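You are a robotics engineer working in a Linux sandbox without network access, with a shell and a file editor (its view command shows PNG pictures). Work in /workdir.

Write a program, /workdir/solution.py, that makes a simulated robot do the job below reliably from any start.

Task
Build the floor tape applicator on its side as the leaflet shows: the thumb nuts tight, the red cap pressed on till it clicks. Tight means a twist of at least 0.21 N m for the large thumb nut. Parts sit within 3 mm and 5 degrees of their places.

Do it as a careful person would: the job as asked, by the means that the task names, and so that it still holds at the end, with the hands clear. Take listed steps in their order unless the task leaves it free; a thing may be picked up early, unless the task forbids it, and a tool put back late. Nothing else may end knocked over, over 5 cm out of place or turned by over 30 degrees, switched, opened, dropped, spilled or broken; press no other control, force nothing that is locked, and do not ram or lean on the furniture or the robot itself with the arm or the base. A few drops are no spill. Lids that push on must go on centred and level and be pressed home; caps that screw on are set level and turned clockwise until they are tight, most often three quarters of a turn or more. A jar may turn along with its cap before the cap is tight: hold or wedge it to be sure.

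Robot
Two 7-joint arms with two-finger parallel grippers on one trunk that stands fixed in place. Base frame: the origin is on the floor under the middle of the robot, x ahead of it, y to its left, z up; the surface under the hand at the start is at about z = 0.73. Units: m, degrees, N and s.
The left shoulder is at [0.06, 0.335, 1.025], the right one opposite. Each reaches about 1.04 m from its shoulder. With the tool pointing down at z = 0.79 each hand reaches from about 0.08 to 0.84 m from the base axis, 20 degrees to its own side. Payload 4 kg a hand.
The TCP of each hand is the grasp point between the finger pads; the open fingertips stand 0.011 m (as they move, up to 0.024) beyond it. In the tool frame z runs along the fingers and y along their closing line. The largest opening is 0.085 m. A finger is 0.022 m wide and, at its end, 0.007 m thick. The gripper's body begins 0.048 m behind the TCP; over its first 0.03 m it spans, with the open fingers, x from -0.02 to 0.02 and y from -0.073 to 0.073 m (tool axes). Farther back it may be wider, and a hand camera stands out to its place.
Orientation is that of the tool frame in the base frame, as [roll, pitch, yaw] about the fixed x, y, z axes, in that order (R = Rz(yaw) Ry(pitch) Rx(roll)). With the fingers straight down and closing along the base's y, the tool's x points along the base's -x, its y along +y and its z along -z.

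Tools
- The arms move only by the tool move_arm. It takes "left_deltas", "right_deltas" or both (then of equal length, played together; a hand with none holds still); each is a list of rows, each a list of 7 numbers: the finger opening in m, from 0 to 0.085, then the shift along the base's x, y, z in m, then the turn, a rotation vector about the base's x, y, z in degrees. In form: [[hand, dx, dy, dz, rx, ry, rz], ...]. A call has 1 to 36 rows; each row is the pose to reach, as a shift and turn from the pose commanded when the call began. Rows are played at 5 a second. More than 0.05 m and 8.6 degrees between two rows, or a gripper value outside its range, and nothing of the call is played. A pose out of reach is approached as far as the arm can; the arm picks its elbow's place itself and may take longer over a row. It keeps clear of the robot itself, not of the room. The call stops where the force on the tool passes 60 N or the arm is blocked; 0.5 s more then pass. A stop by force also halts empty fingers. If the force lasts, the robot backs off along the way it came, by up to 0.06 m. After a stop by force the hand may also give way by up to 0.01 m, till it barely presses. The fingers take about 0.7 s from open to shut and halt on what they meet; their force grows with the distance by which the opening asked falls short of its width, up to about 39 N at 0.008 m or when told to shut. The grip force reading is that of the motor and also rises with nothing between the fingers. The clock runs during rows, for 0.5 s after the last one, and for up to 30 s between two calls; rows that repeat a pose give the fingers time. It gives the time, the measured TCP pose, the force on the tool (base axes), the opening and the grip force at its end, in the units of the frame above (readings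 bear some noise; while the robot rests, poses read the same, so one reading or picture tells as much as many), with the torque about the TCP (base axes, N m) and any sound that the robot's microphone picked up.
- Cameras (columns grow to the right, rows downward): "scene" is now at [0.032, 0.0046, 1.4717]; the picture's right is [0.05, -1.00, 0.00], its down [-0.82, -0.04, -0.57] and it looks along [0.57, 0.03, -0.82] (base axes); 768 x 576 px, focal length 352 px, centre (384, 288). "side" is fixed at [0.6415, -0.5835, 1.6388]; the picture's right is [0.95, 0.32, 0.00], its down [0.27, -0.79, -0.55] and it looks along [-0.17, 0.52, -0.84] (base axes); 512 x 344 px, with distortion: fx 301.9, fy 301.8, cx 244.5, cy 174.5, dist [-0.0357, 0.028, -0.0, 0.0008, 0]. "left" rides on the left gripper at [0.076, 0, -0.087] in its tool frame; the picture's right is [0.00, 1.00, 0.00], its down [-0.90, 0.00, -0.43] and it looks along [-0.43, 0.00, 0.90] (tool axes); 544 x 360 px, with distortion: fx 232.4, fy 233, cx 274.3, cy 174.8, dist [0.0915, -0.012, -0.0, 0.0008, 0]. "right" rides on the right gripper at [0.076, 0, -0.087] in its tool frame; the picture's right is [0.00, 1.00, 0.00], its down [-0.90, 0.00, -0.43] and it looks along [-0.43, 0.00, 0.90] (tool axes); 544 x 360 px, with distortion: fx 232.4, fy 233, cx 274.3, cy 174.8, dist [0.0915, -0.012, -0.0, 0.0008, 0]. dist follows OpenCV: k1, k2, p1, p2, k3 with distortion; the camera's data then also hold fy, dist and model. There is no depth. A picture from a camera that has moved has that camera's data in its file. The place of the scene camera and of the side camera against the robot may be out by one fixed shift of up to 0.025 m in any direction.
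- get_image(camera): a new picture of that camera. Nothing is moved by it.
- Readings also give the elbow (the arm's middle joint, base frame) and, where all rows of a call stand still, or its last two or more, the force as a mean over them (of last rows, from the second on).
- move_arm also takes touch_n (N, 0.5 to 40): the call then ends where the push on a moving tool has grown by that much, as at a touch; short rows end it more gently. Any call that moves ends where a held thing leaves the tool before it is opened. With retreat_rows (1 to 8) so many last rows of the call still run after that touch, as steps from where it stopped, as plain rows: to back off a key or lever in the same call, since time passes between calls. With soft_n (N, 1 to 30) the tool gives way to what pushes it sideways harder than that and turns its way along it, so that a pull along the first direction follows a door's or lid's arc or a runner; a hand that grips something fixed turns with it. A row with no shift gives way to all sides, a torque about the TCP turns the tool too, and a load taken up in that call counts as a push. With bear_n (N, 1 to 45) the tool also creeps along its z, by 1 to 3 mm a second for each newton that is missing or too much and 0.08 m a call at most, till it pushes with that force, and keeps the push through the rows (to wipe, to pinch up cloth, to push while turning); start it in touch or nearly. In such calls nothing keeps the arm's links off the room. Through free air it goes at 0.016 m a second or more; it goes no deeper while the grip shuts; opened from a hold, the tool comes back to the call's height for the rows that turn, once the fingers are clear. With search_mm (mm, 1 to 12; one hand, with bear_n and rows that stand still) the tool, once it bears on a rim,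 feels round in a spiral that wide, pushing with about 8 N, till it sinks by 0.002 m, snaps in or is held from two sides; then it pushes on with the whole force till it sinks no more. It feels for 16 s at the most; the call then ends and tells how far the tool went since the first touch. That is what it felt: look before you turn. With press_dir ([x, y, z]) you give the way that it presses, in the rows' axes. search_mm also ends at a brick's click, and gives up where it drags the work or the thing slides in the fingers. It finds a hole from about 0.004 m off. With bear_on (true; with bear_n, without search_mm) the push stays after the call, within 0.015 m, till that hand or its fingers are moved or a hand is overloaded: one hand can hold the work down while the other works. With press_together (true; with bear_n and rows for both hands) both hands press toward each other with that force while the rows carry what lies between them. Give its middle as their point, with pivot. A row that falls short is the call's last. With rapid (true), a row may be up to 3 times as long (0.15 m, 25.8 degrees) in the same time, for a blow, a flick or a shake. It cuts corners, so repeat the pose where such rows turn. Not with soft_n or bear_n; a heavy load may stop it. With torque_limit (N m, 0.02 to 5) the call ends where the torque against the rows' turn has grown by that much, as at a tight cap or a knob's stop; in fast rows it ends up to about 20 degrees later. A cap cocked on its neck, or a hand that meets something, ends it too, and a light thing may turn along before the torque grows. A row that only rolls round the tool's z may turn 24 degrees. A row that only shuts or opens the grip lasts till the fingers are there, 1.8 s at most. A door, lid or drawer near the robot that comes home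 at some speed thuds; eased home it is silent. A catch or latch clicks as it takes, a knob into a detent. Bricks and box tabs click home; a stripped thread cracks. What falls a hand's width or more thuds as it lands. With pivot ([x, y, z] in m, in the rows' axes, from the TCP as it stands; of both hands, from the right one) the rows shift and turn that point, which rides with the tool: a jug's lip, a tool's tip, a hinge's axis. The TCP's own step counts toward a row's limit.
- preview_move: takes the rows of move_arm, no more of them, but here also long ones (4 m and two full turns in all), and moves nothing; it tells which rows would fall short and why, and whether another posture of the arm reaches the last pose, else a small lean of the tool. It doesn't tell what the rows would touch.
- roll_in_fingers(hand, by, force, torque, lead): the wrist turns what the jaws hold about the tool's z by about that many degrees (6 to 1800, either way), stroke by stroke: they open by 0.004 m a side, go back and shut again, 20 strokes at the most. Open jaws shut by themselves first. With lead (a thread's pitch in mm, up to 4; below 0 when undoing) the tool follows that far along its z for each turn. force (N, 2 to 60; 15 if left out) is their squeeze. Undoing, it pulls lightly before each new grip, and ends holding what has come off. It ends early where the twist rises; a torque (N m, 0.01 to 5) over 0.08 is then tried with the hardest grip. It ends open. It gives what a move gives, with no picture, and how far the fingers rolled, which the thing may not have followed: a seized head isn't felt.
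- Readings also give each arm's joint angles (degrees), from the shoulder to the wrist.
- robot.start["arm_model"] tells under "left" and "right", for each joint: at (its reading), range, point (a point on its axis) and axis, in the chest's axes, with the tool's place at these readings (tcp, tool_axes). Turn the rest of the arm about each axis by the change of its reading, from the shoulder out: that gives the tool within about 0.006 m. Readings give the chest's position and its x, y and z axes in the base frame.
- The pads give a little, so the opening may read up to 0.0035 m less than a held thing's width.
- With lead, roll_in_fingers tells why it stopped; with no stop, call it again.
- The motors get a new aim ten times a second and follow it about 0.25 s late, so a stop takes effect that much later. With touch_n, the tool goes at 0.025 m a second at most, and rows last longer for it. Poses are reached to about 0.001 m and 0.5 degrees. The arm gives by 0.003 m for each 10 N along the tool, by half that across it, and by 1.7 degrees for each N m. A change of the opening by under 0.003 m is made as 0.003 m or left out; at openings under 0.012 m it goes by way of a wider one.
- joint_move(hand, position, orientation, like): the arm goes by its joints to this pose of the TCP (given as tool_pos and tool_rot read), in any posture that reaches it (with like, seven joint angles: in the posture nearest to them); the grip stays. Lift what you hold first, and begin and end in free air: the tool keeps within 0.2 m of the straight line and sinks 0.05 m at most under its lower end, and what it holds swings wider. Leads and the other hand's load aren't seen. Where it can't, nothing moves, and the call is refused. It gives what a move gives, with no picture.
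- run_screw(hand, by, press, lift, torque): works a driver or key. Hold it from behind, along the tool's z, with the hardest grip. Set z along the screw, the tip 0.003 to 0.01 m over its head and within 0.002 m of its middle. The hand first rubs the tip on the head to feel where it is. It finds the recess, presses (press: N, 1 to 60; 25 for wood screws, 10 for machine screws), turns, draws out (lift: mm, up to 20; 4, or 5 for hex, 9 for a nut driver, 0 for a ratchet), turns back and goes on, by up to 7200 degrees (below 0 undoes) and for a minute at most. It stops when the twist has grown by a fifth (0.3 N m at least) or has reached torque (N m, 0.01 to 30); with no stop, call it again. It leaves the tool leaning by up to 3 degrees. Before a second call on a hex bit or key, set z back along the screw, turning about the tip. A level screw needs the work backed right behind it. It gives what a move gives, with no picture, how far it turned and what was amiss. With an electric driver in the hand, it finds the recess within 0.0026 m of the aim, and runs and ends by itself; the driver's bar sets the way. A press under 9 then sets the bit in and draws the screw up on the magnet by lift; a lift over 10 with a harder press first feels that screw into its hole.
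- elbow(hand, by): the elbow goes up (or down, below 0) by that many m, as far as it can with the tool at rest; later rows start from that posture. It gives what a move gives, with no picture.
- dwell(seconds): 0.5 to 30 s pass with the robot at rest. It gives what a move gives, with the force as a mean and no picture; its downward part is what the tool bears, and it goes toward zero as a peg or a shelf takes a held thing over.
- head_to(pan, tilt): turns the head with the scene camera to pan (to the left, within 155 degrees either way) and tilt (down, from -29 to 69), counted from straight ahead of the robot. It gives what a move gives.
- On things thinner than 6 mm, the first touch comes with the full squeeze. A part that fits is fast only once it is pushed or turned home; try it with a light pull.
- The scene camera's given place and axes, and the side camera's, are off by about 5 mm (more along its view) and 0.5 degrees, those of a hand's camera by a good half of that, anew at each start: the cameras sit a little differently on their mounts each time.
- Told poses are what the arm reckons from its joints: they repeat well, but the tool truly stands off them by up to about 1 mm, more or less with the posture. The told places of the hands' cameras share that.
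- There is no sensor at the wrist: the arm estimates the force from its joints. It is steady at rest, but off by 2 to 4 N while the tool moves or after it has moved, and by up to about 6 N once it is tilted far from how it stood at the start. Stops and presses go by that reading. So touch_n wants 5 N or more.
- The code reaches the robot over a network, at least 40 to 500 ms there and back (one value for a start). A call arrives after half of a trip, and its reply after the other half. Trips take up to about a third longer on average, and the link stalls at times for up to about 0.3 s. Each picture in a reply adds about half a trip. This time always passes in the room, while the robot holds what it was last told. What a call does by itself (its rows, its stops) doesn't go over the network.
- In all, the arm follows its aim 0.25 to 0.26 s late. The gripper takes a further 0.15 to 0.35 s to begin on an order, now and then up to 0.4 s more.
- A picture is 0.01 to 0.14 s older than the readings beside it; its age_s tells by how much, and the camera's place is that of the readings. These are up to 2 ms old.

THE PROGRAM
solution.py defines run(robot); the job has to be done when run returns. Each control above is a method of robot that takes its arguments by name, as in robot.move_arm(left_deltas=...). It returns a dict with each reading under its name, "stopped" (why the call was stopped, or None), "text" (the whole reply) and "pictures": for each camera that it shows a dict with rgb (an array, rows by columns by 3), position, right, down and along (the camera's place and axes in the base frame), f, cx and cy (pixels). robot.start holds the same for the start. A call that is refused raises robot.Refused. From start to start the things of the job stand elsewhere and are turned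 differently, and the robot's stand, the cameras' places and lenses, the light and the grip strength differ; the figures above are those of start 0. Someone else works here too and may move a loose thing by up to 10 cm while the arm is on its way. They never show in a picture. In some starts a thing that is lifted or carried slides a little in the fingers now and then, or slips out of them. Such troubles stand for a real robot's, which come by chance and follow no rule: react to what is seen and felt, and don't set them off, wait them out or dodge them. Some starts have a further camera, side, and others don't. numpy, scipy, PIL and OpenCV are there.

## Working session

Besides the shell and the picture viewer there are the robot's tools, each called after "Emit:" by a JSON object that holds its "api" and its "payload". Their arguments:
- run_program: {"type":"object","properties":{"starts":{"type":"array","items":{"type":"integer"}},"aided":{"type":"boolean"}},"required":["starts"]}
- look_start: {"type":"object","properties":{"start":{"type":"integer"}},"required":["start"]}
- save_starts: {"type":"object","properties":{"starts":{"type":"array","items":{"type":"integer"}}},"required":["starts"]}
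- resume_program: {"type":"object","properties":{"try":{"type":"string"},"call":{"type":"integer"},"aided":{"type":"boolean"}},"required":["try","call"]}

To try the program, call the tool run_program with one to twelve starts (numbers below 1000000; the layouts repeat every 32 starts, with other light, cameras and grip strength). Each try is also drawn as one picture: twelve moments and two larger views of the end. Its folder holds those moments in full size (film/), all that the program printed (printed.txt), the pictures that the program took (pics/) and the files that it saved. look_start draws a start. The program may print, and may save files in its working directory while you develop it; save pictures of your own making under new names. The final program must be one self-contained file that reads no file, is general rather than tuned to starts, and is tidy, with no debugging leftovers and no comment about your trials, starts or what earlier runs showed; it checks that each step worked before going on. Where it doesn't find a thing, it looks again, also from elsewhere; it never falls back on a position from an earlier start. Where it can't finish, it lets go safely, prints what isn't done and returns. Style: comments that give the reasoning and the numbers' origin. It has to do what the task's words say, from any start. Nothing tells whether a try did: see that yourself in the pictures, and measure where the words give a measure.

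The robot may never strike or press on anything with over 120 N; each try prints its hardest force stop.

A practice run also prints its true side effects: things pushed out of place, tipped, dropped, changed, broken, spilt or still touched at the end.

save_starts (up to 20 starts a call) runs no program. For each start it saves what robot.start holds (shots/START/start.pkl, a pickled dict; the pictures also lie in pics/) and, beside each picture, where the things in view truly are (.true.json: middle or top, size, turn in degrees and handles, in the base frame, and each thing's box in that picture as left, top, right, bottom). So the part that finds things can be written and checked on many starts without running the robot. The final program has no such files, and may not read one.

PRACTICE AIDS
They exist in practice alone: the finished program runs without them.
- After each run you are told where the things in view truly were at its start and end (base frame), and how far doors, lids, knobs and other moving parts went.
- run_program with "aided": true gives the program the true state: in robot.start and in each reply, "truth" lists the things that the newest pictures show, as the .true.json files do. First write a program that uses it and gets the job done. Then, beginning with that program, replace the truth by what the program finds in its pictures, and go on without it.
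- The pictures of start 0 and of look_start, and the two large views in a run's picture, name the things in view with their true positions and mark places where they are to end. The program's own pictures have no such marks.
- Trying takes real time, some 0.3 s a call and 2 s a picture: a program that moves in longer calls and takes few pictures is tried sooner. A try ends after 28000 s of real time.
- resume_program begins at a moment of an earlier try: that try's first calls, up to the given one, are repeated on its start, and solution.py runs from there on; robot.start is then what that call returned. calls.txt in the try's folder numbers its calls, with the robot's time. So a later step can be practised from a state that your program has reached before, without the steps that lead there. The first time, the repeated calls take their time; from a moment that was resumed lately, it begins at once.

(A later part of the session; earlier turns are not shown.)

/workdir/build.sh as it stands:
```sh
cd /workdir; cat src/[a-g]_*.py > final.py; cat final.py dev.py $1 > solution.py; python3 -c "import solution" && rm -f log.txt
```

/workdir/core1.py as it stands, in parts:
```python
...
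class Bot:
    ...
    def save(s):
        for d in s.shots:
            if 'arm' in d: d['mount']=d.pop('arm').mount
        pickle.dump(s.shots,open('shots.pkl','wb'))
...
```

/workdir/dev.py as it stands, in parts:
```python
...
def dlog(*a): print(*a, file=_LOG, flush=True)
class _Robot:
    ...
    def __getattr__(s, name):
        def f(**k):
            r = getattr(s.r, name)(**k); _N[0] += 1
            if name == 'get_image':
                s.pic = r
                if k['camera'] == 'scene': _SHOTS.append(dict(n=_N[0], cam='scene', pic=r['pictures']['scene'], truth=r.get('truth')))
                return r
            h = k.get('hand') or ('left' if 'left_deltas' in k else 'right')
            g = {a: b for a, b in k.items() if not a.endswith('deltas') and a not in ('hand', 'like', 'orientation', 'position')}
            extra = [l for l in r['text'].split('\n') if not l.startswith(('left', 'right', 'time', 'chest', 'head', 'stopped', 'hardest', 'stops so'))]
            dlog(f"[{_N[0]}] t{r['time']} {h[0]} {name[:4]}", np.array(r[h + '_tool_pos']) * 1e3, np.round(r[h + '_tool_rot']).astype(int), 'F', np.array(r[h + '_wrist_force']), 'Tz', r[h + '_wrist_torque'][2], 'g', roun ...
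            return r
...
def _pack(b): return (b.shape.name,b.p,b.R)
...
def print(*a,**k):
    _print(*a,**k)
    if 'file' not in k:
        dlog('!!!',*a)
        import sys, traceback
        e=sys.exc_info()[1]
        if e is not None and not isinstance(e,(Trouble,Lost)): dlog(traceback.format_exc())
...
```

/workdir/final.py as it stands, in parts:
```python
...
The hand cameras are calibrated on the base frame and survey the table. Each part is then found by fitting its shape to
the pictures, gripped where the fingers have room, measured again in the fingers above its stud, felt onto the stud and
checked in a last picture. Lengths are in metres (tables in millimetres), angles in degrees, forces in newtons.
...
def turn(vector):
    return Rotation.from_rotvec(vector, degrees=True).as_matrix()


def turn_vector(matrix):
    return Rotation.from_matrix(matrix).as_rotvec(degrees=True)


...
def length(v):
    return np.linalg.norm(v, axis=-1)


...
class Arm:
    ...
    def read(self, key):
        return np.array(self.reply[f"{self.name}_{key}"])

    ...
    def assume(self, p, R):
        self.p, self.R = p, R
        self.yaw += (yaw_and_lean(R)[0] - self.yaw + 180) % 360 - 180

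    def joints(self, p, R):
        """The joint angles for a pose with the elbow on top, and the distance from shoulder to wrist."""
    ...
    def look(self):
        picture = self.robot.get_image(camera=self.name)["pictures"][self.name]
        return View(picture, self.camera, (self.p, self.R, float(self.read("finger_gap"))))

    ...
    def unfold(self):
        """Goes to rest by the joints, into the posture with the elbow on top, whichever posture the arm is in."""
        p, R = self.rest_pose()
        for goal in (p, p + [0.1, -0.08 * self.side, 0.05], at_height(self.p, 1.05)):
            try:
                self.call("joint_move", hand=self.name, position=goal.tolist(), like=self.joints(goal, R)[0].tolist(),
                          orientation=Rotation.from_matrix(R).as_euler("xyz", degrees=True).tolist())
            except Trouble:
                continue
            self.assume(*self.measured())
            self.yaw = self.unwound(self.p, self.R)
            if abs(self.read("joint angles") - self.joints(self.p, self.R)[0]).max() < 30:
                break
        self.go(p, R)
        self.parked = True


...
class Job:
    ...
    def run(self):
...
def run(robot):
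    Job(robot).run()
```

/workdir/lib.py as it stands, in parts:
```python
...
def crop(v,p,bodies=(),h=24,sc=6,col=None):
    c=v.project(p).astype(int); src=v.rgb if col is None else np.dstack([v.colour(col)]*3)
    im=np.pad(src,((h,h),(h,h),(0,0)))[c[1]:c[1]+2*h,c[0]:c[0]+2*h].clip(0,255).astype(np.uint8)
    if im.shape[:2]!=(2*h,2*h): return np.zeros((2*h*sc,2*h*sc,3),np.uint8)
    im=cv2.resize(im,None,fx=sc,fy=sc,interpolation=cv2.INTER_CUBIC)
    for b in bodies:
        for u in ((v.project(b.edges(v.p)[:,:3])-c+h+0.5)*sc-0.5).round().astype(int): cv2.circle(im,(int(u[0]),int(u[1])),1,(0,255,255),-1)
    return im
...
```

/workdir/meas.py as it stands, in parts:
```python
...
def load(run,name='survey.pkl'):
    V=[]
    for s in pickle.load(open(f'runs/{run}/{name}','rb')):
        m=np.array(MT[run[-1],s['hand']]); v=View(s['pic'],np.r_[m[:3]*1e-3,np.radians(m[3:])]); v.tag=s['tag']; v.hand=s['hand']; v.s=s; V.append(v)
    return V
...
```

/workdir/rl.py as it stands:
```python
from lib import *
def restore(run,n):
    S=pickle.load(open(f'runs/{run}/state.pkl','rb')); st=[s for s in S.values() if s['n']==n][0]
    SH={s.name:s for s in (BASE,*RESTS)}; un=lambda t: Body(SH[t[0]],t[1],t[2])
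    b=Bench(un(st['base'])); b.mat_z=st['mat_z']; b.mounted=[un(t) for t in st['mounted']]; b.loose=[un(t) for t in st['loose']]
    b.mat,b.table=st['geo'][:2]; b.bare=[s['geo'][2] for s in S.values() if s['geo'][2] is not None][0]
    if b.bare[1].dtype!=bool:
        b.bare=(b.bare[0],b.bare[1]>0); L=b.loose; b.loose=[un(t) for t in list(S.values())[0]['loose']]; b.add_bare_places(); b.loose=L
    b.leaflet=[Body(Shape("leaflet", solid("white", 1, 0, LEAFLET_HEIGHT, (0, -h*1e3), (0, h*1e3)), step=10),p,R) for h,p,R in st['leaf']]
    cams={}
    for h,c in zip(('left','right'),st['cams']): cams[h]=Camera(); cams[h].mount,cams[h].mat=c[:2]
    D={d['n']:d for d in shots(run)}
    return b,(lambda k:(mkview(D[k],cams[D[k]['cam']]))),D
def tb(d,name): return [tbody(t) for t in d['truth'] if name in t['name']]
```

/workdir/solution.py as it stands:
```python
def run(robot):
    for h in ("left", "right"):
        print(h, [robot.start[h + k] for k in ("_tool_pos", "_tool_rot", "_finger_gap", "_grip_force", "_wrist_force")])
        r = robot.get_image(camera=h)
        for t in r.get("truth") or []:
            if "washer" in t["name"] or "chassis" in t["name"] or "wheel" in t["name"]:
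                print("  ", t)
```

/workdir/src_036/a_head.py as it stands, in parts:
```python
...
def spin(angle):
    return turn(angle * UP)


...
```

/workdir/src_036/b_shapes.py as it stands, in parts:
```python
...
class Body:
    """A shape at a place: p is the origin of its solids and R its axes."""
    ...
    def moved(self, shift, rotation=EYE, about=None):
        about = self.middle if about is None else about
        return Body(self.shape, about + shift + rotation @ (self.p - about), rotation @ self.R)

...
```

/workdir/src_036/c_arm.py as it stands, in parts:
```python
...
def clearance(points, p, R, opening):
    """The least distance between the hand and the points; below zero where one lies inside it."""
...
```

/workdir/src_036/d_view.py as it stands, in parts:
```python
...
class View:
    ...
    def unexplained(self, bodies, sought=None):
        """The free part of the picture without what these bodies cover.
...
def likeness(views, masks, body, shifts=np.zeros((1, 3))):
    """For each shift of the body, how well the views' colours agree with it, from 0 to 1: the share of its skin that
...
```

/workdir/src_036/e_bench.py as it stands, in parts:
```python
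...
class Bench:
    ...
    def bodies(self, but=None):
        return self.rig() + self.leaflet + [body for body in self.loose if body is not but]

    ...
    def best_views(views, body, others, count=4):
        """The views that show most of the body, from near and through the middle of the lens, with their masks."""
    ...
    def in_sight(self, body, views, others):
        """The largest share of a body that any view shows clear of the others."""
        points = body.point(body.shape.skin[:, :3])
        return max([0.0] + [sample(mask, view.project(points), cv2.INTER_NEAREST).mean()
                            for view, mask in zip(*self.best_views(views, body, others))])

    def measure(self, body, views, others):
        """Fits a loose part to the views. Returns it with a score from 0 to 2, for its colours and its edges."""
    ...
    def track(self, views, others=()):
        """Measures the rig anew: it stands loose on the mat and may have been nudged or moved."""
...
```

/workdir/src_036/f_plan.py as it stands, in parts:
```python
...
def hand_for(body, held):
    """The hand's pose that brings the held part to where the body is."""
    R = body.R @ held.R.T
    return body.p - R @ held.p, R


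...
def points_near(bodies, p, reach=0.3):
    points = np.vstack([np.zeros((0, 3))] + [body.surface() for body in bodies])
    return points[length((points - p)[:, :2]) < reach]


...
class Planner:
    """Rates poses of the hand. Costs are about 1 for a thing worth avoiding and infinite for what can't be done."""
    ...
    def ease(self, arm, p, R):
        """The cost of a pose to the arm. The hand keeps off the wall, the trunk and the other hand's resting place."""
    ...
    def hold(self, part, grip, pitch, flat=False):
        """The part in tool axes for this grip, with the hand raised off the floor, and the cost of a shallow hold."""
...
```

```bash
cd /workdir && cp final.py solution.py && cat > replay.py <<'EOF'
# usage: replay.py RUN LASTCALL [events]  - replays the program offline on a run's pictures, with the dev hooks
import sys,os,glob,json
from PIL import Image
RUN,LAST=sys.argv[1],int(sys.argv[2]); EV=eval(sys.argv[3]) if len(sys.argv)>3 else {}
D=f'/workdir/runs/{RUN}'; os.chdir(D)
exec(open('solution.py').read()+open('/workdir/dev.py').read())
fs=sorted(f for f in glob.glob(f'{D}/pics/*.png') if '/000_' not in f)
calls=[l.split() for l in open(f'{D}/calls.txt')]
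cs=[int(l[0]) for l in calls if 'get_image' in l]
def loadpic(f):
    d=json.load(open(f[:-4]+'.json')); d['rgb']=np.array(Image.open(f).convert('RGB')); return d
def campose(d): return np.array(d['position']),Rotation.from_matrix(np.column_stack([d[k] for k in('right','down','along')])).as_matrix()
ref=[d for d in pickle.load(open('/workdir/runs/035_start22/shots00.pkl','rb')) if d['cam']!='scene']
CP=np.mean([(campose(d['pic'])[0]-d['hand'][0])@d['hand'][1] for d in ref],0); CR=Rotation.from_matrix([d['hand'][1].T@campose(d['pic'])[1] for d in ref]).mean().as_matrix()
def handpose(d):
    p,R=campose(d); R=R@CR.T; return p-R@CP,R
class End(BaseException): pass
class Fake:
    class Refused(Exception): pass
    def __init__(s):
        s.pose={h:handpose(loadpic(f'{D}/pics/000_{h}.png')) for h in('left','right')}; s.gap={'left':.085,'right':.085}; s.k=0; s.moves=0; s.start=s.reply()
    def reply(s,stopped=None):
        r={'stopped':stopped,'text':'','time':cs[s.k-1] if s.k else 0}
        for h,(p,R) in s.pose.items():
            r.update({h+'_tool_pos':p,h+'_tool_rot':Rotation.from_matrix(R).as_euler('xyz',degrees=True),h+'_wrist_force':[0,0,0],h+'_wrist_torque':[0,0,0],h+'_finger_gap':s.gap[h],h+'_grip_force':0,h+'_joint angles':JOB[0].arms[h!='left'].joints(p,R)[0] if JOB else [0]*7,h+'_elbow':[0,0,0]})
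        return r
    def head_to(s,**k): return s.reply()
    elbow=head_to
    def joint_move(s,hand,position,orientation,like):
        s.pose[hand]=np.array(position),Rotation.from_euler('xyz',orientation,degrees=True).as_matrix(); return s.reply()
    def move_arm(s,**k):
        h='left' if 'left_deltas' in k else 'right'; row=k[h+'_deltas'][-1]; a=JOB[0].arms[h!='left']
        s.pose[h]=a.p+row[1:4],turn(row[4:])@a.R
        f=sys._getframe(); w=None
        while f:
            if f.f_code.co_name in('take','tighten') and 'width' in f.f_locals: w=f.f_locals['width']
            f=f.f_back
        s.gap[h]=row[0] or w or (JOB[0].width if JOB[0].held is not None else 0)
        s.moves+=1
        if s.k and EV.get(cs[s.k-1])==s.moves:
            s.gap[h]=0.011; return s.reply('the held thing left the tool')
        return s.reply()
    def get_image(s,camera):
        if cs[s.k]>LAST: raise End
        f=fs[s.k]; assert camera in f,(camera,f); d=loadpic(f); _N[0]=cs[s.k]-1; s.k+=1; s.moves=0
        if camera!='scene':
            a=JOB[0].arms[camera!='left']; p,R=handpose(d); dlog('   pose diff',np.round((p-a.p)*1e3,1),np.round(turn_vector(R@a.R.T),1))
            s.pose[camera]=p,R
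            if length(p-a.p)>0.0015 or length(turn_vector(R@a.R.T))>1: a.assume(p,R)
        return {**s.reply(),'pictures':{camera:d}}
JOB=[]; _ji=Job.__init__
def ji(s,r): _ji(s,r); JOB.append(s)
Job.__init__=ji
try: run(Fake())
except End: pass
j=JOB[0]; pickle.dump(dict(base=_pack(j.bench.base),loose=[_pack(b) for b in j.bench.loose],held=j.held and _pack(j.held),gripped=_pack(j.gripped)),open('end.pkl','wb'))
EOF
time OMP_NUM_THREADS=1 python3 replay.py 036_start30 395 "{277:4,351:7}"; grep -n "pose diff" runs/036_start30/log.txt | awk '{$1="";print}' | sed -n 1,80p | tr -s ' ' | tr '\n' ';' | cut -c1-3000; sed -n '/=== 10/,$p' runs/036_start30/log.txt | cut -c1-150 | head -60
```

```text
washer on A: the right arm was stopped: the held thing left the tool
washer on A: the washer isn't on its stud
washer on A: the washer isn't where it was
washer on A: the washer isn't on its stud
washer on A: the washer isn't where it was
washer on A: the washer isn't on its stud
washer on A: the washer isn't where it was
washer on A: the washer isn't on its stud
washer on A: there was no room to grip the washer
 pose diff [ 0.6 -0.8 -0.5] [-0. -0.1 -0.3]; pose diff [1.2 0.1 1.5] [-0.6 0.1 0.1]; pose diff [ 0.8 -0.4 0.3] [ 0. -0.1 0.4]; pose diff [-0. 0.6 -1. ] [-0.1 -0. -0. ]; pose diff [-0.5 0.2 -0.4] [-0.2 -0. 0.1]; pose diff [-1. 0.2 -0.1] [-0.2 -0. 0.1]; pose diff [-1. 0.3 0. ] [-0.3 -0. 0. ]; pose diff [-0.2 0.5 -0.4] [ 0.1 -0.1 0.3]; pose diff [ 0.4 -0. -0.3] [-0. -0.3 0.4]; pose diff [ 0.5 -0.4 -0.9] [ 0. -0.3 0.4]; pose diff [-0.4 -0.4 -0.7] [ 0.1 -0.3 0.3]; pose diff [-0.1 -0.4 -0.4] [-0.1 -0.1 0.1]; pose diff [-0.2 -0.4 -0.8] [-0. -0.4 0.2]; pose diff [-0.7 -0.2 -1. ] [-0.1 -0.1 0.5]; pose diff [-0.7 -0. -1.1] [-0.4 0.1 0.1]; pose diff [-1. -0.1 -1.3] [-0.4 0.2 0.1]; pose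 diff [-0.7 0.1 -1. ] [-0.4 0.2 0.1]; pose diff [-0.6 -0.4 -0.7] [-0.5 -0.2 0.1]; pose diff [0.1 0.4 0. ] [ 0.1 -0.4 0.1]; pose diff [ 0.1 -0.3 -1.1] [ 0.1 -0.4 0. ]; pose diff [-0.2 -0.4 -1.2] [ 0.1 -0.2 0.1]; pose diff [-0.2 -0.6 -1. ] [ 0.1 -0.2 0.1]; pose diff [-0.2 0.4 -0.9] [ 0. -0.1 0.5]; pose diff [-0.3 0.1 -0.2] [0.5 0.3 0.3]; pose diff [0. 0. 0.5] [0.4 0.4 0.4]; pose diff [-0.2 -0.1 -1.3] [-0.1 -0.4 0.4]; pose diff [ 0.2 0. -1.8] [-0.1 -0.3 -0.1]; pose diff [-0.7 0.4 -0. ] [-0.1 -0.3 0.5]; pose diff [-1.1 -0.1 0.3] [-0.2 0.1 0.4]; pose diff [-1.4 -1.1 -2.5] [ 0.4 -0. 0.4]; pose diff [ 0.7 -0.6 -0.8] [-0.1 0.2 0. ]; pose diff [ 1.1 -0.3 -0.2] [-0.1 0.2 0. ]; pose diff [ 0.9 -0.5 -0.5] [-0.1 0. 0.2]; pose diff [ 1.1 -0.4 -0.2] [-0. -0.1 0.3]; pose diff [ 1.1 -0.2 0.1] [-0.2 0.1 0.3]; pose diff [ 0.6 0.1 -0.9] [-0.4 0.1 -0.1]; pose diff [ 0.2 -0.3 -0.8] [-0.4 0.1 -0.1]; pose diff [ 0.7 0.2 -0.5] [-0.1 -0.2 -0.3]; pose diff [ 0.8 0. -0.8] [-0.1 -0.3 -0. ]; pose diff [-0.2 0.1 -0.6] [-0.4 -0.2 -0.1]; pose diff [0.7 0.1 0.3] [ 0. 0.1 -0.2]; pose diff [0.9 1.2 1.2] [-0.2 -0. 0. ]; pose diff [ 0.7 -0.3 -0.5] [0.1 0.1 0.1]; pose diff [ 0.8 -0. -0.8] [-0. -0.2 0.1]; pose diff [ 0.3 0. -3.1] [0.4 0.3 0. ]; pose diff [ 0.1 0.3 -0.9] [-0. 0.2 0.2]; pose diff [ 0.7 -0.4 -0.8] [-0.3 0.3 -0.3]; pose diff [-0.3 -0.2 -0.9] [-0.6 -0.1 -0.1]; pose diff [ 0.3 0. -0.9] [-0.4 -0.2 -0. ]; pose diff [-0.2 0.1 -0.5] [-0.6 0.1 -0.2]; pose diff [ 0.2 0.7 -0.8] [-0.5 0.1 -0.2]; pose diff [-0.2 0. -0.3] [-0. 0.3 0.2]; pose diff [ 0.1 0.2 -0.8] [-0. 0.3 0.2]; pose diff [-0.5 0.5 -0.1] [-0.1 0. 0.2]; pose diff [0.3 0.4 0.7] [-0.5 -0.9 0.4]; pose diff [ 1.2 -0.4 -0.9] [-0.7 -0.6 -0.2]; pose diff [-0.6 -0.1 0.6] [-0.1 -0.1 -0. ]; pose diff [-1.6 0.1 0.3] [-0.1 -0.1 -0.3]; pose diff [ 0.4 -1.1 0.1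] [-0.2 0.1 0.3]; pose diff [-0.3 -1.3 0.5] [ 0.1 -0. 0.2]; pose diff [-0. -0.9 0.3] [-0.1 0.3 0.3]; pose diff [ 0.3 0.2 -1. ] [-0.5 0. 0. ]; pose diff [ 0.6 -0. -1.1] [-0.5 0. 0. ]; pose diff [-0.1 -0.1 -0.8] [-0.1 0.2 -0. ]; pose diff [ 0.2 0.2 -1.1] [-0.3 0.1 -0.2]; pose diff [0.2 0.3 0.3] [-0.6 0.1 0.1]; pose diff [ 2. 0.1 -0.7] [ 0.8 0.2 -0.4]; pose diff [0.3 0.2 0.2] [ 0.1 -0.4 -0.2]; pose diff [ 1. 0.2 -0.3] [ 0.1 -0.2 -0.5]; pose diff [ 0.5 -0.2 0.3] [ 0. -0.3 -0.1]; pose diff [ 1.2 -0.2 -0.1] [-0.1 -
=== 10 washer A call 262 t255
   # choose washer [ 718.4 -205.   749.9] ax[0.0, 0.0, 1.0] right pitch 0 d4 p6 cost 0.63 direct True  (0.5s)
[263] t262 l move [ 300.  380. 1000.] [-180    0  -90] F [0 0 0] Tz 0 g 85.0 0 J [  0 102] Ey 0   ['']
[264] t262 r move [ 718.4 -205.   900.2] [180   0  90] F [0 0 0] Tz 0 g 51.5 0 J [ 0 79] Ey 0   ['']
   pose diff [ 0.6 -0.5 -0.7] [-0.   0.1  0.1]
[265] look right
   # choose washer [ 718.3 -205.6  749.9] ax[0.0, 0.0, 1.0] right pitch 0 d4 p6 cost 0.43 direct True  (0.4s)
[266] t265 r move [ 718.3 -205.5  787.2] [180   0  90] F [0 0 0] Tz 0 g 33.5 0 J [ 0 79] Ey 0   ['']
   pose diff [ 0.6  0.3 -0.7] [-0.   0.1  0.1]
[267] look right
[268] t267 r move [ 718.1 -205.6  779.2] [180   0  90] F [0 0 0] Tz 0 g 33.5 0 J [ 0 79] Ey 0   ['']
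[269] t267 r move [ 718.1 -205.6  770.2] [180   0  90] F [0 0 0] Tz 0 g 33.5 0 J [ 0 79] Ey 0 {'touch_n': 8}  ['']
[270] t267 r move [ 718.1 -205.6  770.2] [180   0  90] F [0 0 0] Tz 0 g 21.5 0 J [ 0 79] Ey 0   ['']
[271] t267 r move [ 718.1 -205.6  782.2] [180   0  90] F [0 0 0] Tz 0 g 21.5 0 J [ 0 79] Ey 0   ['']
   # take held [ 0.   0.  21.3] ax[0.0, 0.0, -1.0] (0.1s)
[272] t267 r move [ 718.1 -205.6  900.2] [180   0  90] F [0 0 0] Tz 0 g 21.5 0 J [ 0 79] Ey 0   ['']
[273] t267 r move [ 602.8 -103.2  900.2] [180   0  30] F [0 0 0] Tz 0 g 21.5 0 J [0 8] Ey 0   ['']
[274] t267 r move [487.4  -0.8 900.2] [180   0 -29] F [0 0 0] Tz 0 g 21.5 0 J [  0 -67] Ey 0   ['']
   pose diff [-0.1 -0.2 -1.1] [0.1 0.1 0.2]
[275] look right
   # measure_held slid[] q1.12 [ 0.1 -0.  21.8] ax[-0.073, 0.001, -0.997]  (0.1s)
   # track [487.5  -1.1 740.5] -89.25 q0.81  (0.2s)
[276] t275 r move [488.8  -1.9 880.3] [180   4 -29] F [0 0 0] Tz 0 g 21.5 0 J [  0 -62] Ey 0   ['']
   pose diff [-0.5 -0.1 -0.8] [ 0.2 -0.1 -0. ]
[277] look right
   # measure_held slid[] q0.88 [-0.5 -0.  21.8] ax[-0.076, 0.002, -0.997]  (0.1s)
   # track [487.3  -0.7 740.6] -89.37 q0.78  (0.2s)
[278] t277 r move [489.2  -1.8 877.3] [180   4 -29] F [0 0 0] Tz 0 g 21.5 0 J [  0 -62] Ey 0   ['']
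[279] t277 r move [489.2  -1.8 867.3] [180   4 -29] F [0 0 0] Tz 0 g 21.5 0 J [  0 -62] Ey 0 {'touch_n': 7}  ['']
[280] t277 r move [489.2  -1.8 864.8] [180   4 -29] F [0 0 0] Tz 0 g 21.5 0 J [  0 -62] Ey 0 {'touch_n': 10}  ['']
[281] t277 r move [489.2  -1.8 860.8] [180   4 -29] F [0 0 0] Tz 0 g 11.0 0 J [  0 -62] Ey 0 {'touch_n': 6} the held thing left the tool ['']
!!! washer on A: the right arm was stopped: the held thing left the tool
[282] t277 r move [489.2  -1.8 860.8] [180   4 -29] F [0 0 0] Tz 0 g 21.0 0 J [  0 -62] Ey 0   ['']
[283] t277 r move [489.2  -1.8 901. ] [180   4 -29] F [0 0 0] Tz 0 g 21.0 0 J [  0 -63] Ey 0   ['']
   pose diff [ 0.5  0.1 -0.3] [-0.3  0.2  0.1]
[284] look right
   # track [487.7  -0.8 740.3] -89.43 q0.75  (0.2s)
   # on_stud 0.64 (0.0s)
[285] t284 r move [487.7  -0.8 930.9] [180   0  60] F [0 0 0] Tz 0 g 85.0 0 J [ 0 22] Ey 0   ['']
   pose diff [ 0.  -0.4 -0.1] [ 0.2 -0.   0.2]
[286] look right
   # track [487.8  -1.  740.6] -89.38 q0.76  (0.3s)
   # on_stud 0.36 (0.1s)
[287] t286 r move [487.7  -0.9 930.9] [180   0   0] F [0 0 0] Tz 0 g 85.0 0 J [  0 -38] Ey 0   ['']
[288] t286 r move [487.8  -1.  930.9] [180   0 -60] F [0 0 0] Tz 0 g 85.0 0 J [  0 -98] Ey 0   ['']
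   pose diff [-0.1  0.5 -0.5] [-0.2 -0.3 -0.1]
[290] look right
   # track [487.8  -1.  740.4] -89.38 q0.76  (0.3s)
   # on_stud 0.34 (0.1s)
   # look_at_seat None (1.0s)
!!! washer on A: the washer isn't on its stud
[291] t290 r move [466.4  12.5 940.9] [180   0  44] F [0 0 0] Tz 0 g 85.0 0 J [0 4] Ey 0   ['']
[292] t290 r move [445.   26.1 950.9] [-180    0  148] F [0 0 0] Tz 0 g 85.0 0 J [  0 105] Ey 0   ['']
   pose diff [ 0.8 -0.6 -0.4] [ 0.1 -0.3  0.2]
[293] look right
[294] t293 r move [488.7  28.1 950.9] [180   0  89] F [0 0 0] Tz 0 g 85.0 0 J [ 0 49] Ey 0   ['']
[295] t293 r move [526.9  29.8 950.9] [180   0  38] F [0 0 0] Tz 0 g 85.0 0 J [0 0] Ey 0   ['']
   pose diff [ 0.7 -1.4 -0.9] [-0.3 -0.1  0.3]
[296] look right
[297] t296 r move [514.1 -12.5 950.5] [180   0 -21] F [0 0 0] Tz 0 g 85.0 0 J [  0 -56] Ey 0   ['']
real	1m30.069s
user	1m29.874s
sys	0m0.836s
```

```bash
cd /workdir && cat > solution.py <<'EOF'
def run(robot):
    print(robot.start["text"][:200], robot.start["stopped"])
    h = "right"
    for i in range(9):
        r = robot.move_arm(right_deltas=[[0, 0, 0, -0.0015, 0, 0, 0]] * 2)
        print([r[h + k] for k in ("_tool_pos", "_finger_gap", "_grip_force", "_wrist_force")], r["stopped"])
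        r = robot.get_image(camera=h)
        for t in r.get("truth") or []:
            if "washer" in t["name"] and t["centre"][0] < 0.6:
                print("     ", t["centre"], t["tilt"], t["foot_top_z"])
EOF
```

```text
(no output)
```

Emit:
{"api": "resume_program", "payload": {"try": "036_start30", "call": 279, "aided": true}}

```text
start 30: the program ran to its end; ended at 573 s after 18 calls; force stops 0; side effects: taper chassis is still touched; taper side is still touched; taper washer2 is still touched; picture: runs/038_start30/film.png
truly, at the start (base frame, m): applicator wheel middle [0.706, 0.15, 0.748], turned 109.0 degrees; applicator wheel middle [0.703, 0.23, 0.748], turned -90.0 degrees; axle spacer middle [0.77, 0.17, 0.751], turned 71.0 degrees; pressure roller middle [0.522, -0.321, 0.777], turned 116.0 degrees; guide roller middle [0.434, -0.341, 0.777], turned 83.0 degrees; spool disc middle [0.623, -0.3, 0.75], turned -103.0 degrees; blue court tape roll middle [0.43, -0.453, 0.765], turned -71.0 degrees; spool hub middle [0.611, -0.419, 0.765], turned -1.0 degrees; applicator handle middle [0.623, 0.264, 0.777], turned -90.0 degrees; side frame middle [0.496, 0.245, 0.752], turned -90.0 degrees; steel washer middle [0.718, -0.095, 0.749], turned -90.0 degrees; steel washer middle [0.718, -0.15, 0.749], turned -90.0 degrees; steel washer middle [0.718, -0.205, 0.749], turned -90.0 degrees; large thumb nut middle [0.659, -0.098, 0.747], turned -38.0 degrees; large thumb nut middle [0.718, -0.338, 0.747], turned -90.0 degrees; large thumb nut middle [0.718, -0.401, 0.747], turned -90.0 degrees
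truly, at the end (base frame, m): applicator wheel middle [0.488, 0.0, 0.76], turned 111.0 degrees; applicator wheel middle [0.488, -0.001, 0.818], turned -89.0 degrees; axle spacer middle [0.487, 0.0, 0.789], turned 37.0 degrees; pressure roller middle [0.485, -0.181, 0.789], turned 102.0 degrees; guide roller middle [0.485, -0.105, 0.789], turned 23.0 degrees; blue court tape roll middle [0.584, -0.094, 0.781], turned -39.0 degrees; spool hub middle [0.583, -0.095, 0.801], turned 32.0 degrees; applicator handle middle [0.637, 0.061, 0.789], turned 46.0 degrees; side frame middle [0.536, -0.085, 0.83], turned -89.0 degrees; steel washer middle [0.718, -0.095, 0.749], turned -90.0 degrees; steel washer middle [0.718, -0.15, 0.749], turned -90.0 degrees; steel washer middle [0.49, 0.003, 0.85], turned 151.0 degrees; large thumb nut middle [0.659, -0.098, 0.747], turned -38.0 degrees; large thumb nut middle [0.718, -0.338, 0.747], turned -90.0 degrees; large thumb nut middle [0.718, -0.401, 0.747], turned -90.0 degrees; spool cap middle [0.745, -0.477, 0.749], turned 93.0 degrees
time: 556.0
left_tool_pos: [0.3003, 0.3805, 1.0003]
left_tool_rot: [-179.6, 0.2, -90.4]
left_wrist_force: [-0.7, 1.0, 1.1]
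left_wrist_torque: [-0.06, -0.27, -0.01]
left_finger_gap: 0.0852
left_grip_fo stopped in row 11 (right hand): the force on the tool changed by as much as was asked; the commanded pose now lies on the row's line, as far along as the tool got
[[0.489, -0.0012, 0.8709], 0.022, 19.8, [-3.8, 1.1, 5.3]] None
      [0.488, -0.001, 0.851] 7 [0.849, 0.853]
[[0.489, -0.0013, 0.8707], 0.022, 19.9, [-3.2, 1.1, 7.8]] None
      [0.488, -0.001, 0.851] 8 [0.848, 0.854]
[[0.4889, -0.0013, 0.8705], 0.022, 20.3, [-3.6, 0.6, 9.4]] None
      [0.488, -0.001, 0.851] 9 [0.848, 0.854]
[[0.4889, -0.0012, 0.8695], 0.022, 19.8, [-3.5, 1.0, 10.2]] None
      [0.488, -0.001, 0.85] 14 [0.846, 0.855]
[[0.4885, -0.0011, 0.8669], 0.022, 19.5, [-5.6, 1.0, 9.7]] None
      [0.488, -0.001, 0.849] 35 [0.84, 0.857]
[[0.4885, -0.0011, 0.8669], 0.022, 19.8, [-6.2, 0.3, 12.4]] None
      [0.488, -0.001, 0.849] 35 [0.84, 0.857]
[[0.4886, -0.0011, 0.8666], 0.022, 19.8, [-6.4, 0.1, 13.4]] None
      [0.488, -0.001, 0.849] 35 [0.84, 0.857]
[[0.489, -0.0014, 0.8654], 0.0216, 20.0, [-6.3, -0.5, 13.3]] None
      [0.488, -0.001, 0.849] 35 [0.84, 0.857]
[[0.4898, -0.0011, 0.8596], 0.0096, 20.0, [-1.8, 2.1, 3.2]] stopped in row 2 (right hand): the held thing left the tool; the commanded pose is now the measured one
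      [0.49, 0.003, 0.85] 90 [0.837, 0.864]
```

```bash
cd /workdir; cp final.py solution.py; sed -n '/=== 10/,$p' runs/036_start30/log.txt | grep -v "pose diff\|track" | cut -c1-130 | sed -n 42,130p | sed 's/F \[0 0 0\] Tz 0//'
```

```text
[293] look right
[294] t293 r move [488.7  28.1 950.9] [180   0  89]  g 85.0 0 J [ 0 49] Ey 0   ['']
[295] t293 r move [526.9  29.8 950.9] [180   0  38]  g 85.0 0 J [0 0] Ey 0   ['']
[296] look right
[297] t296 r move [514.1 -12.5 950.5] [180   0 -21]  g 85.0 0 J [  0 -56] Ey 0   ['']
[298] t296 r move [502.4 -48.3 950.9] [180   0 -72]  g 85.0 0 J [   0 -105] Ey 0   ['']
[299] look right
   # add_found ('washer', ('washer [498.3  11.7 836.3] ax[-0.02, 0.06, 1.0]', '')) (1.8s)
   # choose washer [498.3  11.7 836.3] ax[-0.02, 0.06, 1.0] left pitch 36 d4 p6 cost 2.95 direct True  (0.4s)
[300] t299 r move [ 401.9 -214.   975.7] [-180    0    9]  g 85.0 0 J [  0 -10] Ey 0   ['']
[301] t299 r move [ 300. -380. 1000.] [180   0  90]  g 85.0 0 J [  0 102] Ey 0   ['']
[302] t299 l move [400.6 198.7 951.1] [162   5 -22]  g 51.5 0 J [ 0 23] Ey 0   ['']
[303] t299 l move [501.3  17.4 902.2] [176  38  47]  g 51.5 0 J [  0 -50] Ey 0   ['']
[304] look left
   # choose washer [498.3  11.7 836.3] ax[-0.02, 0.06, 1.0] left pitch 36 d4 p6 cost 2.57 direct True  (0.3s)
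[305] t304 l move [499.5  18.9 902.2] [176  38  47]  g 33.5 0 J [  0 -49] Ey 0   ['']
[306] t304 l move [500.6  18.  876.9] [176  38  47]  g 33.5 0 J [  0 -48] Ey 0   ['']
[307] look left
!!! washer on A: the washer isn't where it was
[308] t307 l move [500.6  18.  902.2] [176  38  47]  g 33.5 0 J [  0 -50] Ey 0   ['']
[309] look left
   # on_stud 0.51 (0.0s)
[310] t309 l move [494.    8.4 916.5] [163  10  -7]  g 85.0 0 J [  0 -12] Ey 0   ['']
[311] t309 l move [487.5  -1.1 930.9] [180   0 -60]  g 85.0 0 J [ 0 22] Ey 0   ['']
[312] look left
   # on_stud 0.68 (0.1s)
[313] t312 l move [487.5  -1.2 930.9] [180   0   0]  g 85.0 0 J [  0 -38] Ey 0   ['']
[314] t312 l move [487.5  -1.3 930.9] [180   0  60]  g 85.0 0 J [  0 -98] Ey 0   ['']
[315] look left
   # on_stud 0.43 (0.1s)
   # look_at_seat None (1.1s)
!!! washer on A: the washer isn't on its stud
[316] t315 l move [472.2  -8.8 940.9] [180   0 -43]  g 85.0 0 J [0 4] Ey 0   ['']
[317] t315 l move [456.9 -16.3 950.9] [-180    0 -146]  g 85.0 0 J [  0 105] Ey 0   ['']
[318] look left
[319] t318 l move [500.6 -17.1 950.9] [180   0 -87]  g 85.0 0 J [ 0 49] Ey 0   ['']
[320] t318 l move [538.8 -17.7 950.9] [180   0 -36]  g 85.0 0 J [0 0] Ey 0   ['']
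[321] look left
[322] t321 l move [524.6  23.6 950.9] [180   0  23]  g 85.0 0 J [  0 -56] Ey 0   ['']
[323] t321 l move [512.1  59.7 950.9] [180   0  74]  g 85.0 0 J [   0 -105] Ey 0   ['']
[324] look left
   # add_found ('washer', ('washer [498.1  11.6 834.9] ax[0.01, 0.03, 1.0]', '')) (1.0s)
   # choose washer [498.1  11.6 834.9] ax[0.01, 0.03, 1.0] left pitch 36 d4 p6 cost 4.00 direct True  (0.7s)
[325] t324 l move [501.8  16.5 902. ] [179  38  48]  g 51.5 0 J [  0 -53] Ey 0   ['']
[326] look left
   # choose washer [498.1  11.6 834.9] ax[0.01, 0.03, 1.0] left pitch 36 d4 p6 cost 3.95 direct True  (0.5s)
[327] t326 l move [501.3  16.9 902. ] [179  38  48]  g 33.5 0 J [  0 -53] Ey 0   ['']
[328] t326 l move [501.6  16.6 874.5] [179  38  48]  g 33.5 0 J [  0 -51] Ey 0   ['']
[329] look left
!!! washer on A: the washer isn't where it was
[330] t329 l move [501.6  16.6 902. ] [179  38  48]  g 33.5 0 J [  0 -53] Ey 0   ['']
[331] look left
   # on_stud 0.29 (0.0s)
[332] t331 l move [494.6   7.7 916.4] [164  10  -7]  g 85.0 0 J [  0 -13] Ey 0   ['']
[333] t331 l move [487.6  -1.2 930.9] [180   0 -60]  g 85.0 0 J [ 0 22] Ey 0   ['']
[334] look left
   # on_stud 0.38 (0.1s)
[335] t334 l move [487.6  -1.2 930.9] [180   0   0]  g 85.0 0 J [  0 -38] Ey 0   ['']
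[336] t334 l move [487.6  -1.3 930.9] [180   0  60]  g 85.0 0 J [  0 -98] Ey 0   ['']
[337] look left
   # on_stud 0.3 (0.1s)
   # look_at_seat None (1.0s)
!!! washer on A: the washer isn't on its stud
[338] t337 l move [472.1  -8.8 940.9] [180   0 -43]  g 85.0 0 J [0 4] Ey 0   ['']
[339] t337 l move [456.6 -16.3 950.9] [-180    0 -146]  g 85.0 0 J [  0 105] Ey 0   ['']
[340] look left
[341] t340 l move [500.3 -17.1 950.9] [180   0 -87]  g 85.0 0 J [ 0 49] Ey 0   ['']
[342] t340 l move [538.5 -17.7 950.9] [180   0 -36]  g 85.0 0 J [0 0] Ey 0   ['']
[343] look left
[344] t343 l move [524.3  23.6 950.9] [180   0  23]  g 85.0 0 J [  0 -56] Ey 0   ['']
[345] t343 l move [511.9  59.7 950.9] [180   0  74]  g 85.0 0 J [   0 -105] Ey 0   ['']
[346] look left
   # add_found ('washer', ('washer [498.2  11.8 835.1] ax[0.01, -0.01, 1.0]', '')) (1.0s)
   # choose washer [498.2  11.8 835.1] ax[0.01, -0.01, 1.0] left pitch 36 d4 p6 cost 5.17 direct True  (0.9s)
[347] t346 l move [498.5  17.  902.1] [-179   36   90]  g 51.5 0 J [  0 -71] Ey 0   ['']
[348] look left
   # choose washer [498.2  11.8 835.1] ax[0.01, -0.01, 1.0] left pitch 36 d4 p6 cost 5.17 direct True  (1.0s)
[349] t348 l move [499.   17.  902.9] [-179   36   90]  g 33.5 0 J [  0 -71] Ey 0   ['']
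[350] t348 l move [498.7  17.  874.6] [-179   36   90]  g 33.5 0 J [  0 -67] Ey 0   ['']
[351] look left
!!! washer on A: the washer isn't where it was
[352] t351 l move [497.7  17.3 902.1] [-179   36   88]  g 33.5 0 J [  0 -71] Ey 0   ['']
[361] look left
   # on_stud 0.37 (0.0s)
[362] t361 l move [494.    9.4 917.1] [163   4  10]  g 85.0 0 J [  0 -27] Ey 0   ['']
[363] t361 l move [490.5   2.  930.9] [180   0 -60]  g 85.0 0 J [ 0 23] Ey 0   ['']
[364] look left
   # on_stud 0.3 (0.1s)
[365] t364 l move [490.5   1.9 930.9] [180   0   0]  g 85.0 0 J [  0 -37] Ey 0   ['']
```

```bash
cd /workdir; cat > t61.py <<'EOF'
import glob,re,collections
C=collections.Counter()
for f in sorted(glob.glob('runs/0[23]*/log.txt')):
    if '036_' in f: continue
    L=open(f).read().split('\n'); step=''
    for i,l in enumerate(L):
        if l.startswith('==='): step=' '.join(l.split()[2:-3])
        if "{'touch_n': 7}" in l:
            C[step.rsplit(' ',1)[0],'stopped' in l]+=1
            if 'stopped' in l and 'nut' not in step and 'cap' not in step:
                def sh(l):
                    m=re.match(r'\[\d+\] t\S+ . move \[(.*?)\] \[.*?\] F \[(.*?)\].*?Ey \S+ (.*)',l)
                    if not m: return l[:14] if 'look' in l else l[:70]
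                    return ','.join(m[1].split())+' F'+','.join(m[2].split())+('S' if 'stopped' in m[3] else '')+('B' if 'bear' in m[3] else '')+('Q' if 'search' in m[3] else '')
                print(f[5:16],step,' | '.join(sh(x) for x in L[i-1:i+(5 if 'washer' in step else 3)]))
print(C)
EOF
python3 t61.py | cut -c1-330
```

```text
021_start4/ washer P 588.9,-166.8,901.3 F0.1,-2.,-0.4 | 589.2,-166.7,765.6 F-1.2,-0.2,0.3S | 589.3,-166.6,765.6 F-0.9,0.,-0.6 | 588.7,-166.5,900.2 F1.,0.3,-2.8 |    # choose washer [667.3 -44.1 748.7] ax[0.0, 0.0, 1.0] right pitch 0 | 667.3,-43.7,899.5 F-0.2,-3.9,-0.7
023_start0/ washer P 395.5,184.8,901.5 F-0.8,2.,1.3 | 395.,184.1,766.4 F-0.2,1.4,0.4S | 395.,184.1,766.4 F0.,0.9,-0.8 | 395.,184.4,902.3 F0.6,1.,0.6 | 394.1,182.9,927.6 F0.5,0.5,-0.4 | 392.7,181.4,950.3 F-1.1,1.6,0.4
025_start0/ washer P 438.4,-78.5,876.6 F0.6,-0.1,-1.3 | 438.2,-78.6,871.7 F-0.1,0.2,1.S | 437.4,-79.2,859.3 F0.3,0.5,1.4SBQ | 437.5,-79.4,861.4 F0.,0.1,1.1 | 437.4,-79.1,860.5 F-0.8,-0.3,-0.4 | [305] look rig
025_start9/ pressure roller P 382.3,-132.1,917.2 F-0.1,-0.7,0.5 | 382.9,-131.4,911.5 F-1.2,-1.5,1.8S | 382.4,-131.9,831.6 F0.3,-1.5,2.3BQ | 382.1,-131.6,834.4 F0.6,-0.7,0.7
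025_start9/ washer A 388.5,48.2,875.6 F-1.3,1.3,0. | 388.4,48.5,870. F0.,0.9,0.2S | 387.4,49.8,857.7 F-0.3,0.2,1.4SBQ | 387.4,49.8,860.3 F-0.9,0.4,0.2 | 387.9,49.5,858.9 F-1.3,-0.2,0.3 | [281] look lef
025_start9/ washer P 383.7,-129.9,875.8 F-0.6,-0.5,1.1 | 383.2,-130.2,870.6 F-0.9,-0.9,0.7S | 383.5,-131.1,858.4 F-2.,-0.6,1.5SBQ | 383.7,-131.,860.4 F-1.2,-0.6,-0.6 | 383.5,-130.8,860.3 F-0.8,-1.6,0.1 | [304] look rig
026_start11 washer P 483.1,-134.,876.1 F0.1,0.2,0.4 | 483.6,-133.3,872.1 F-0.1,-0.8,0.4S | 483.,-133.7,859.5 F-0.3,0.5,-0.6SBQ | 482.8,-133.8,861.7 F-0.1,0.3,-0.7 | 482.8,-133.8,860.4 F-0.2,0.1,-1.3 | [354] look rig
027_start10 guide roller G 436.7,-105.,912.4 F0.6,-1.1,0.2 | 436.8,-105.,911.1 F0.2,-0.8,1.1S | 436.9,-104.7,917.4 F0.1,-0.7,-0.5 | 436.7,-103.8,917.1 F-0.2,-1.2,-0.2
027_start10 washer P 436.9,-180.3,876. F0.1,0.1,0.8 | 436.9,-180.1,871. F-0.4,-0.7,1.1S | 436.4,-180.4,858.6 F-0.5,-0.6,1.4SBQ | 436.3,-180.5,860.8 F0.1,-0.9,0.1 | 436.2,-180.6,860.6 F0.,-1.,0. | [466] look rig
027_start12 handle H 606.9,126.6,918.5 F-3.,0.3,-3. | 607.1,127.8,911.1 F-1.1,1.7,0.S | 608.6,128.1,903. F0.7,3.9,-0.3S | 608.8,128.,902.8 F1.4,2.3,6.4B
027_start12 handle H 605.9,127.8,927.9 F-0.2,0.9,-1. | 606.3,128.5,921.8 F-1.,1.3,1.5S | 602.8,129.3,841.9 F-2.,2.4,-2.1BQ | 602.4,129.1,843.7 F-2.9,2.1,-2.2
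027_start12 washer A 480.5,100.9,876.7 F-0.5,1.5,-1. | 479.9,101.,870.9 F-1.4,-0.5,-0.5S | 479.7,100.9,858.4 F-1.9,-0.6,0.7SBQ | 479.5,101.2,860.4 F-2.1,0.2,1. | 479.4,101.1,861.4 F-1.5,1.7,-0.4 | [583] look lef
027_start15 washer A 437.9,150.3,876.5 F0.7,2.2,1.6 | 438.3,150.4,871.2 F-0.3,1.5,0.4S | 434.,150.8,858.4 F-2.4,0.1,3.6SBQ | 433.9,150.9,859.1 F-2.2,0.,-0.2 | 434.3,150.9,862.7 F-2.1,1.4,-1. | 434.4,150.8,861.1 F-2.1,2.2,1.8
027_start15 washer P 435.7,-27.8,876.3 F-0.2,0.6,-0.1 | 435.6,-27.,871.5 F-1.2,0.9,0.4S | 435.7,-27.2,858.1 F-0.1,0.2,1.7SBQ | 435.5,-27.1,860.1 F0.4,0.3,0.6 | 435.4,-27.1,860. F0.6,0.3,0.4 | [424] look rig
027_start15 washer H 531.7,160.1,875.7 F0.4,0.4,0.3 | 530.6,160.1,873.5 F-0.5,2.,0.6S | 530.,160.1,860.5 F-0.1,0.1,1.7SBQ | 530.2,160.1,862.3 F0.,-0.1,0. | 530.3,159.9,862. F-1.3,0.3,-0.5 | [448] look lef
027_start5/ washer P 480.5,-130.8,875.7 F-0.7,2.9,1.3 | 480.4,-130.7,870.9 F-1.7,2.1,-0.6S | 479.3,-132.,859. F-1.4,0.7,1.1SBQ | 479.2,-132.,861.4 F-0.9,1.5,-0.4 | 479.4,-132.1,861.6 F-1.4,1.,-0.6 | [415] look rig
027_start9/ washer P 386.7,-131.6,875.4 F-1.1,-1.2,0.6 | 386.2,-132.1,869.8 F-1.2,-1.6,1.1S | 386.4,-132.7,858.5 F-2.,-0.2,2.4SBQ | 386.3,-132.9,860.6 F-0.6,0.2,0.9 | 386.4,-132.6,859.1 F-0.8,0.4,1.3 | [324] look rig
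031_start17 washer A 490.9,-1.1,875.2 F-0.9,1.7,1.4 | 490.,-0.5,869.8 F-0.8,1.2,1.7S | 489.6,-0.4,858.1 F0.3,0.5,2.3SBQ | 489.4,-0.4,860.3 F0.3,1.,0.4 | 489.3,-0.3,859.1 F0.6,0.4,1.5 | [328] look rig
031_start18 washer P 437.7,-80.5,874.2 F0.4,0.,-0.1 | 437.6,-79.8,869.4 F-0.1,0.4,-0.3S | 434.8,-81.3,859. F-0.2,1.1,0.8SBQ | 434.6,-81.1,861.4 F0.6,0.9,0.1 | 435.6,-80.5,859.5 F0.4,0.7,0.1 | [304] look rig
031_start19 pressure roller P 437.5,-179.3,917.7 F-1.5,-2.,-0.4 | 436.5,-179.3,911.4 F-1.8,-3.1,-1.S | 437.7,-180.1,819.9 F-2.6,-2.6,-0.9 | 437.6,-179.8,814.6 F-2.6,-2.4,0.1S
031_start20 pressure roller P 485.5,-179.6,917.9 F-0.4,0.7,-0.7 | 485.,-180.,911.8 F-1.9,-0.8,-1.7S | 485.,-179.6,832.3 F1.,-0.1,-2.1BQ | 484.9,-179.5,834. F0.1,-0.7,-2.2
032_start34 washer P 387.8,-179.5,875.5 F0.1,-1.8,-2.4 | 387.,-179.7,871.2 F-1.,-0.9,-2.1S | 385.8,-179.7,859.4 F0.1,-1.2,1.SBQ | 385.4,-180.1,861.7 F0.,-1.3,-0.4 | 385.8,-179.8,860.2 F0.5,-0.9,-0.4 | [320] look rig
032_start46 handle H 552.7,75.8,927.6 F1.3,3.7,-0.2 | 552.9,75.2,923.9 F2.9,2.4,1.5S | 551.3,74.8,923.3 F0.1,-0.6,4.3BQ | 550.4,76.,923. F-0.2,0.8,1.7
032_start48 washer H 534.6,110.9,877.6 F0.8,-0.9,-1.3 | 535.3,111.1,871.2 F-0.3,1.3,0.6S | 535.2,110.6,860.3 F0.8,-0.7,0.4SBQ | 535.2,110.4,862.6 F-0.8,-1.3,1.5 | 535.2,110.3,862.3 F-0.8,-1.3,1.5 | [327] look rig
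032_start52 side frame A 487.,-62.5,875.5 F0.6,-1.9,-1.3 | 487.8,-62.2,870.6 F3.1,-0.3,-1.5S | 485.8,-61.2,846.6 F0.4,0.2,0.3SBQ | 485.5,-60.9,848.5 F1.5,0.,-2.3
035_start22 washer P 384.4,-128.6,877. F-0.9,1.2,-0.1 | 384.2,-129.,871.7 F-0.8,0.5,1.1S | 383.8,-129.5,858.2 F-1.3,-0.2,1.4SBQ | 384.,-129.6,860.2 F-1.2,-0.6,0.3 | 383.9,-129.7,860. F-1.1,-0.5,0.2 | [303] look rig
035_start23 washer P 531.5,-131.6,876.9 F-0.6,-2.3,-1.1 | 531.3,-131.7,871.3 F-1.1,-2.8,-0.5S | 530.4,-132.4,859.3 F-2.5,-2.,0.SBQ | 530.4,-132.4,861.9 F-1.6,-2.1,-0.7 | 531.4,-132.6,861.6 F-2.7,-1.7,-1.3 | [367] look rig
035_start25 pressure roller P 486.7,-80.1,918.5 F-0.2,-1.,-2.4 | 486.2,-79.9,911.6 F0.4,-0.7,0.1S | 485.8,-80.5,820.5 F0.2,-0.5,0.1 | 485.5,-80.,814.7 F0.1,0.3,-0.5
035_start26 washer P 386.4,-77.4,877.1 F0.4,-0.1,0.9 | 386.3,-78.,872.1 F0.4,-0.1,2.2S | 385.8,-78.5,858.9 F-1.,0.9,0.8SBQ | 385.4,-78.5,861.3 F-0.2,1.1,-0.4 | 385.4,-78.7,859.9 F-0.6,0.6,0.2 | [308] look rig
Counter({('wheel', False): 71, ('thumb nut', False): 54, ('washer', False): 50, ('handle', False): 42, ('red cap', True): 39, ('spool disc', False): 30, ('guide roller', False): 30, ('tape roll', False): 29, ('spacer', False): 28, ('spool hub', False): 24, ('side frame', False): 22, ('washer', True): 20, ('pressure roller', Fals
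```

```bash
cd /workdir; cat > t62.py <<'EOF'
from rl import *
from PIL import Image
b,V,D=restore('036_start30',10)
b.loose=[x for x in b.loose if not(x.shape is WASHER and x.p[1]<-0.2)]
b.track([V(k) for k in (293,296,299)])
w=Body(WASHER,[0.4982,0.0118,0.8343]); ims=[]
for a,c in ((304,307),(326,329),(348,351)):
    for vs in ([V(c)],[V(a),V(c)]):
        body,s=b.measure(w,vs,b.bodies()); vv,m=b.best_views(vs,w,b.bodies())
        print(c,len(vs),np.round((body.p-w.p)*1e3,1),body.axis,round(s,2),'like',likeness(vv,m,body),'insight',b.in_sight(w,vs,b.bodies()))
    v=V(c); ims+=[crop(v,w.middle,[body],32,4),crop(v,w.middle,[],32,4,'steel')]
    v.rgb=np.dstack([v.unexplained(b.bodies(),w)]*3); ims.append(crop(v,w.middle,[body],32,4))
Image.fromarray(np.vstack([np.hstack(ims[i:i+3]) for i in (0,3,6)])).save('m.png')
class R_: 
    start={f'{h}_{k}':v for h,s in(('left',1),('right',-1)) for k,v in (('tool_pos',[.3,.38*s,1]),('tool_rot',[180,0,-90*s]))}
arms=[Arm(R_,'left'),Arm(R_,'right')]
E=pickle.load(open('runs/036_start30/end.pkl','rb')); print([(t[0],np.round(t[1]*1e3,1)) for t in E['loose']],E['base'][1])
b.base=Body(BASE,*E['base'][1:])
w=Body(WASHER,[0.488,0.044,b.mat_z]); b.loose.append(w); pl=Planner(b)
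pts=points_near(b.bodies(but=w),w.middle); pts=pts[pts[:,2]>w.middle[2]+.002]
for pitch in (36,-36,-48,-60,48,60):
    for yaw in range(0,360,30):
        body=w.moved(0,spin(yaw)); held,c=pl.hold(body,GRIPS[WASHER][0],pitch,True); p,R=hand_for(body,held)
        cl=[round(min(clearance(pts,p+h*UP,R,o) for h in hs)*1e3) for hs in([0],(0,.015,.035,.06,.085)) for o in (.0335,.0275)]
        if cl[0]>0: print(pitch,yaw,round(c,1),[round(pl.ease(a,p,R),1) for a in arms],cl)
EOF
OMP_NUM_THREADS=1 python3 t62.py
```

```text
307 1 [-1.1 -0.8 -0.8] [-0.05 -0.1   0.99] 0.61 like [0.] insight 0.0
307 2 [-0.8 -0.6 -0.5] [-0.05 -0.06  1.  ] 0.55 like [0.] insight 0.0
329 1 [-1.  -0.8 -0.8] [-0.04 -0.08  1.  ] 0.54 like [0.] insight 0.0
329 2 [-0.8 -0.5 -0.5] [-0.04 -0.06  1.  ] 0.55 like [0.] insight 0.0
351 1 [-0.2 -1.9 -0.9] [-0.02 -0.06  1.  ] 0.56 like [0.] insight 0.0
351 2 [-0.2  0.1  0.1] [-0.01 -0.07  1.  ] 0.55 like [0.] insight 0.0
[('red cap', array([ 747.6, -478.6,  739. ])), ('thumb nut', array([ 718.2, -400.9,  740.9])), ('thumb nut', array([ 718.6, -338.4,  740.9])), ('washer', array([718.2, -95.5, 748.9])), ('thumb nut', array([659.3, -98.4, 740.9]))] [0.49 0.   0.74]
-48 90 0.2 [inf, inf] [3, 1, 3, 1]
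-60 90 1.5 [inf, inf] [6, 4, 6, 4]
48 270 0.2 [np.float64(0.0), inf] [3, 1, 3, 1]
60 270 1.5 [np.float64(0.1), inf] [6, 4, 6, 4]
```

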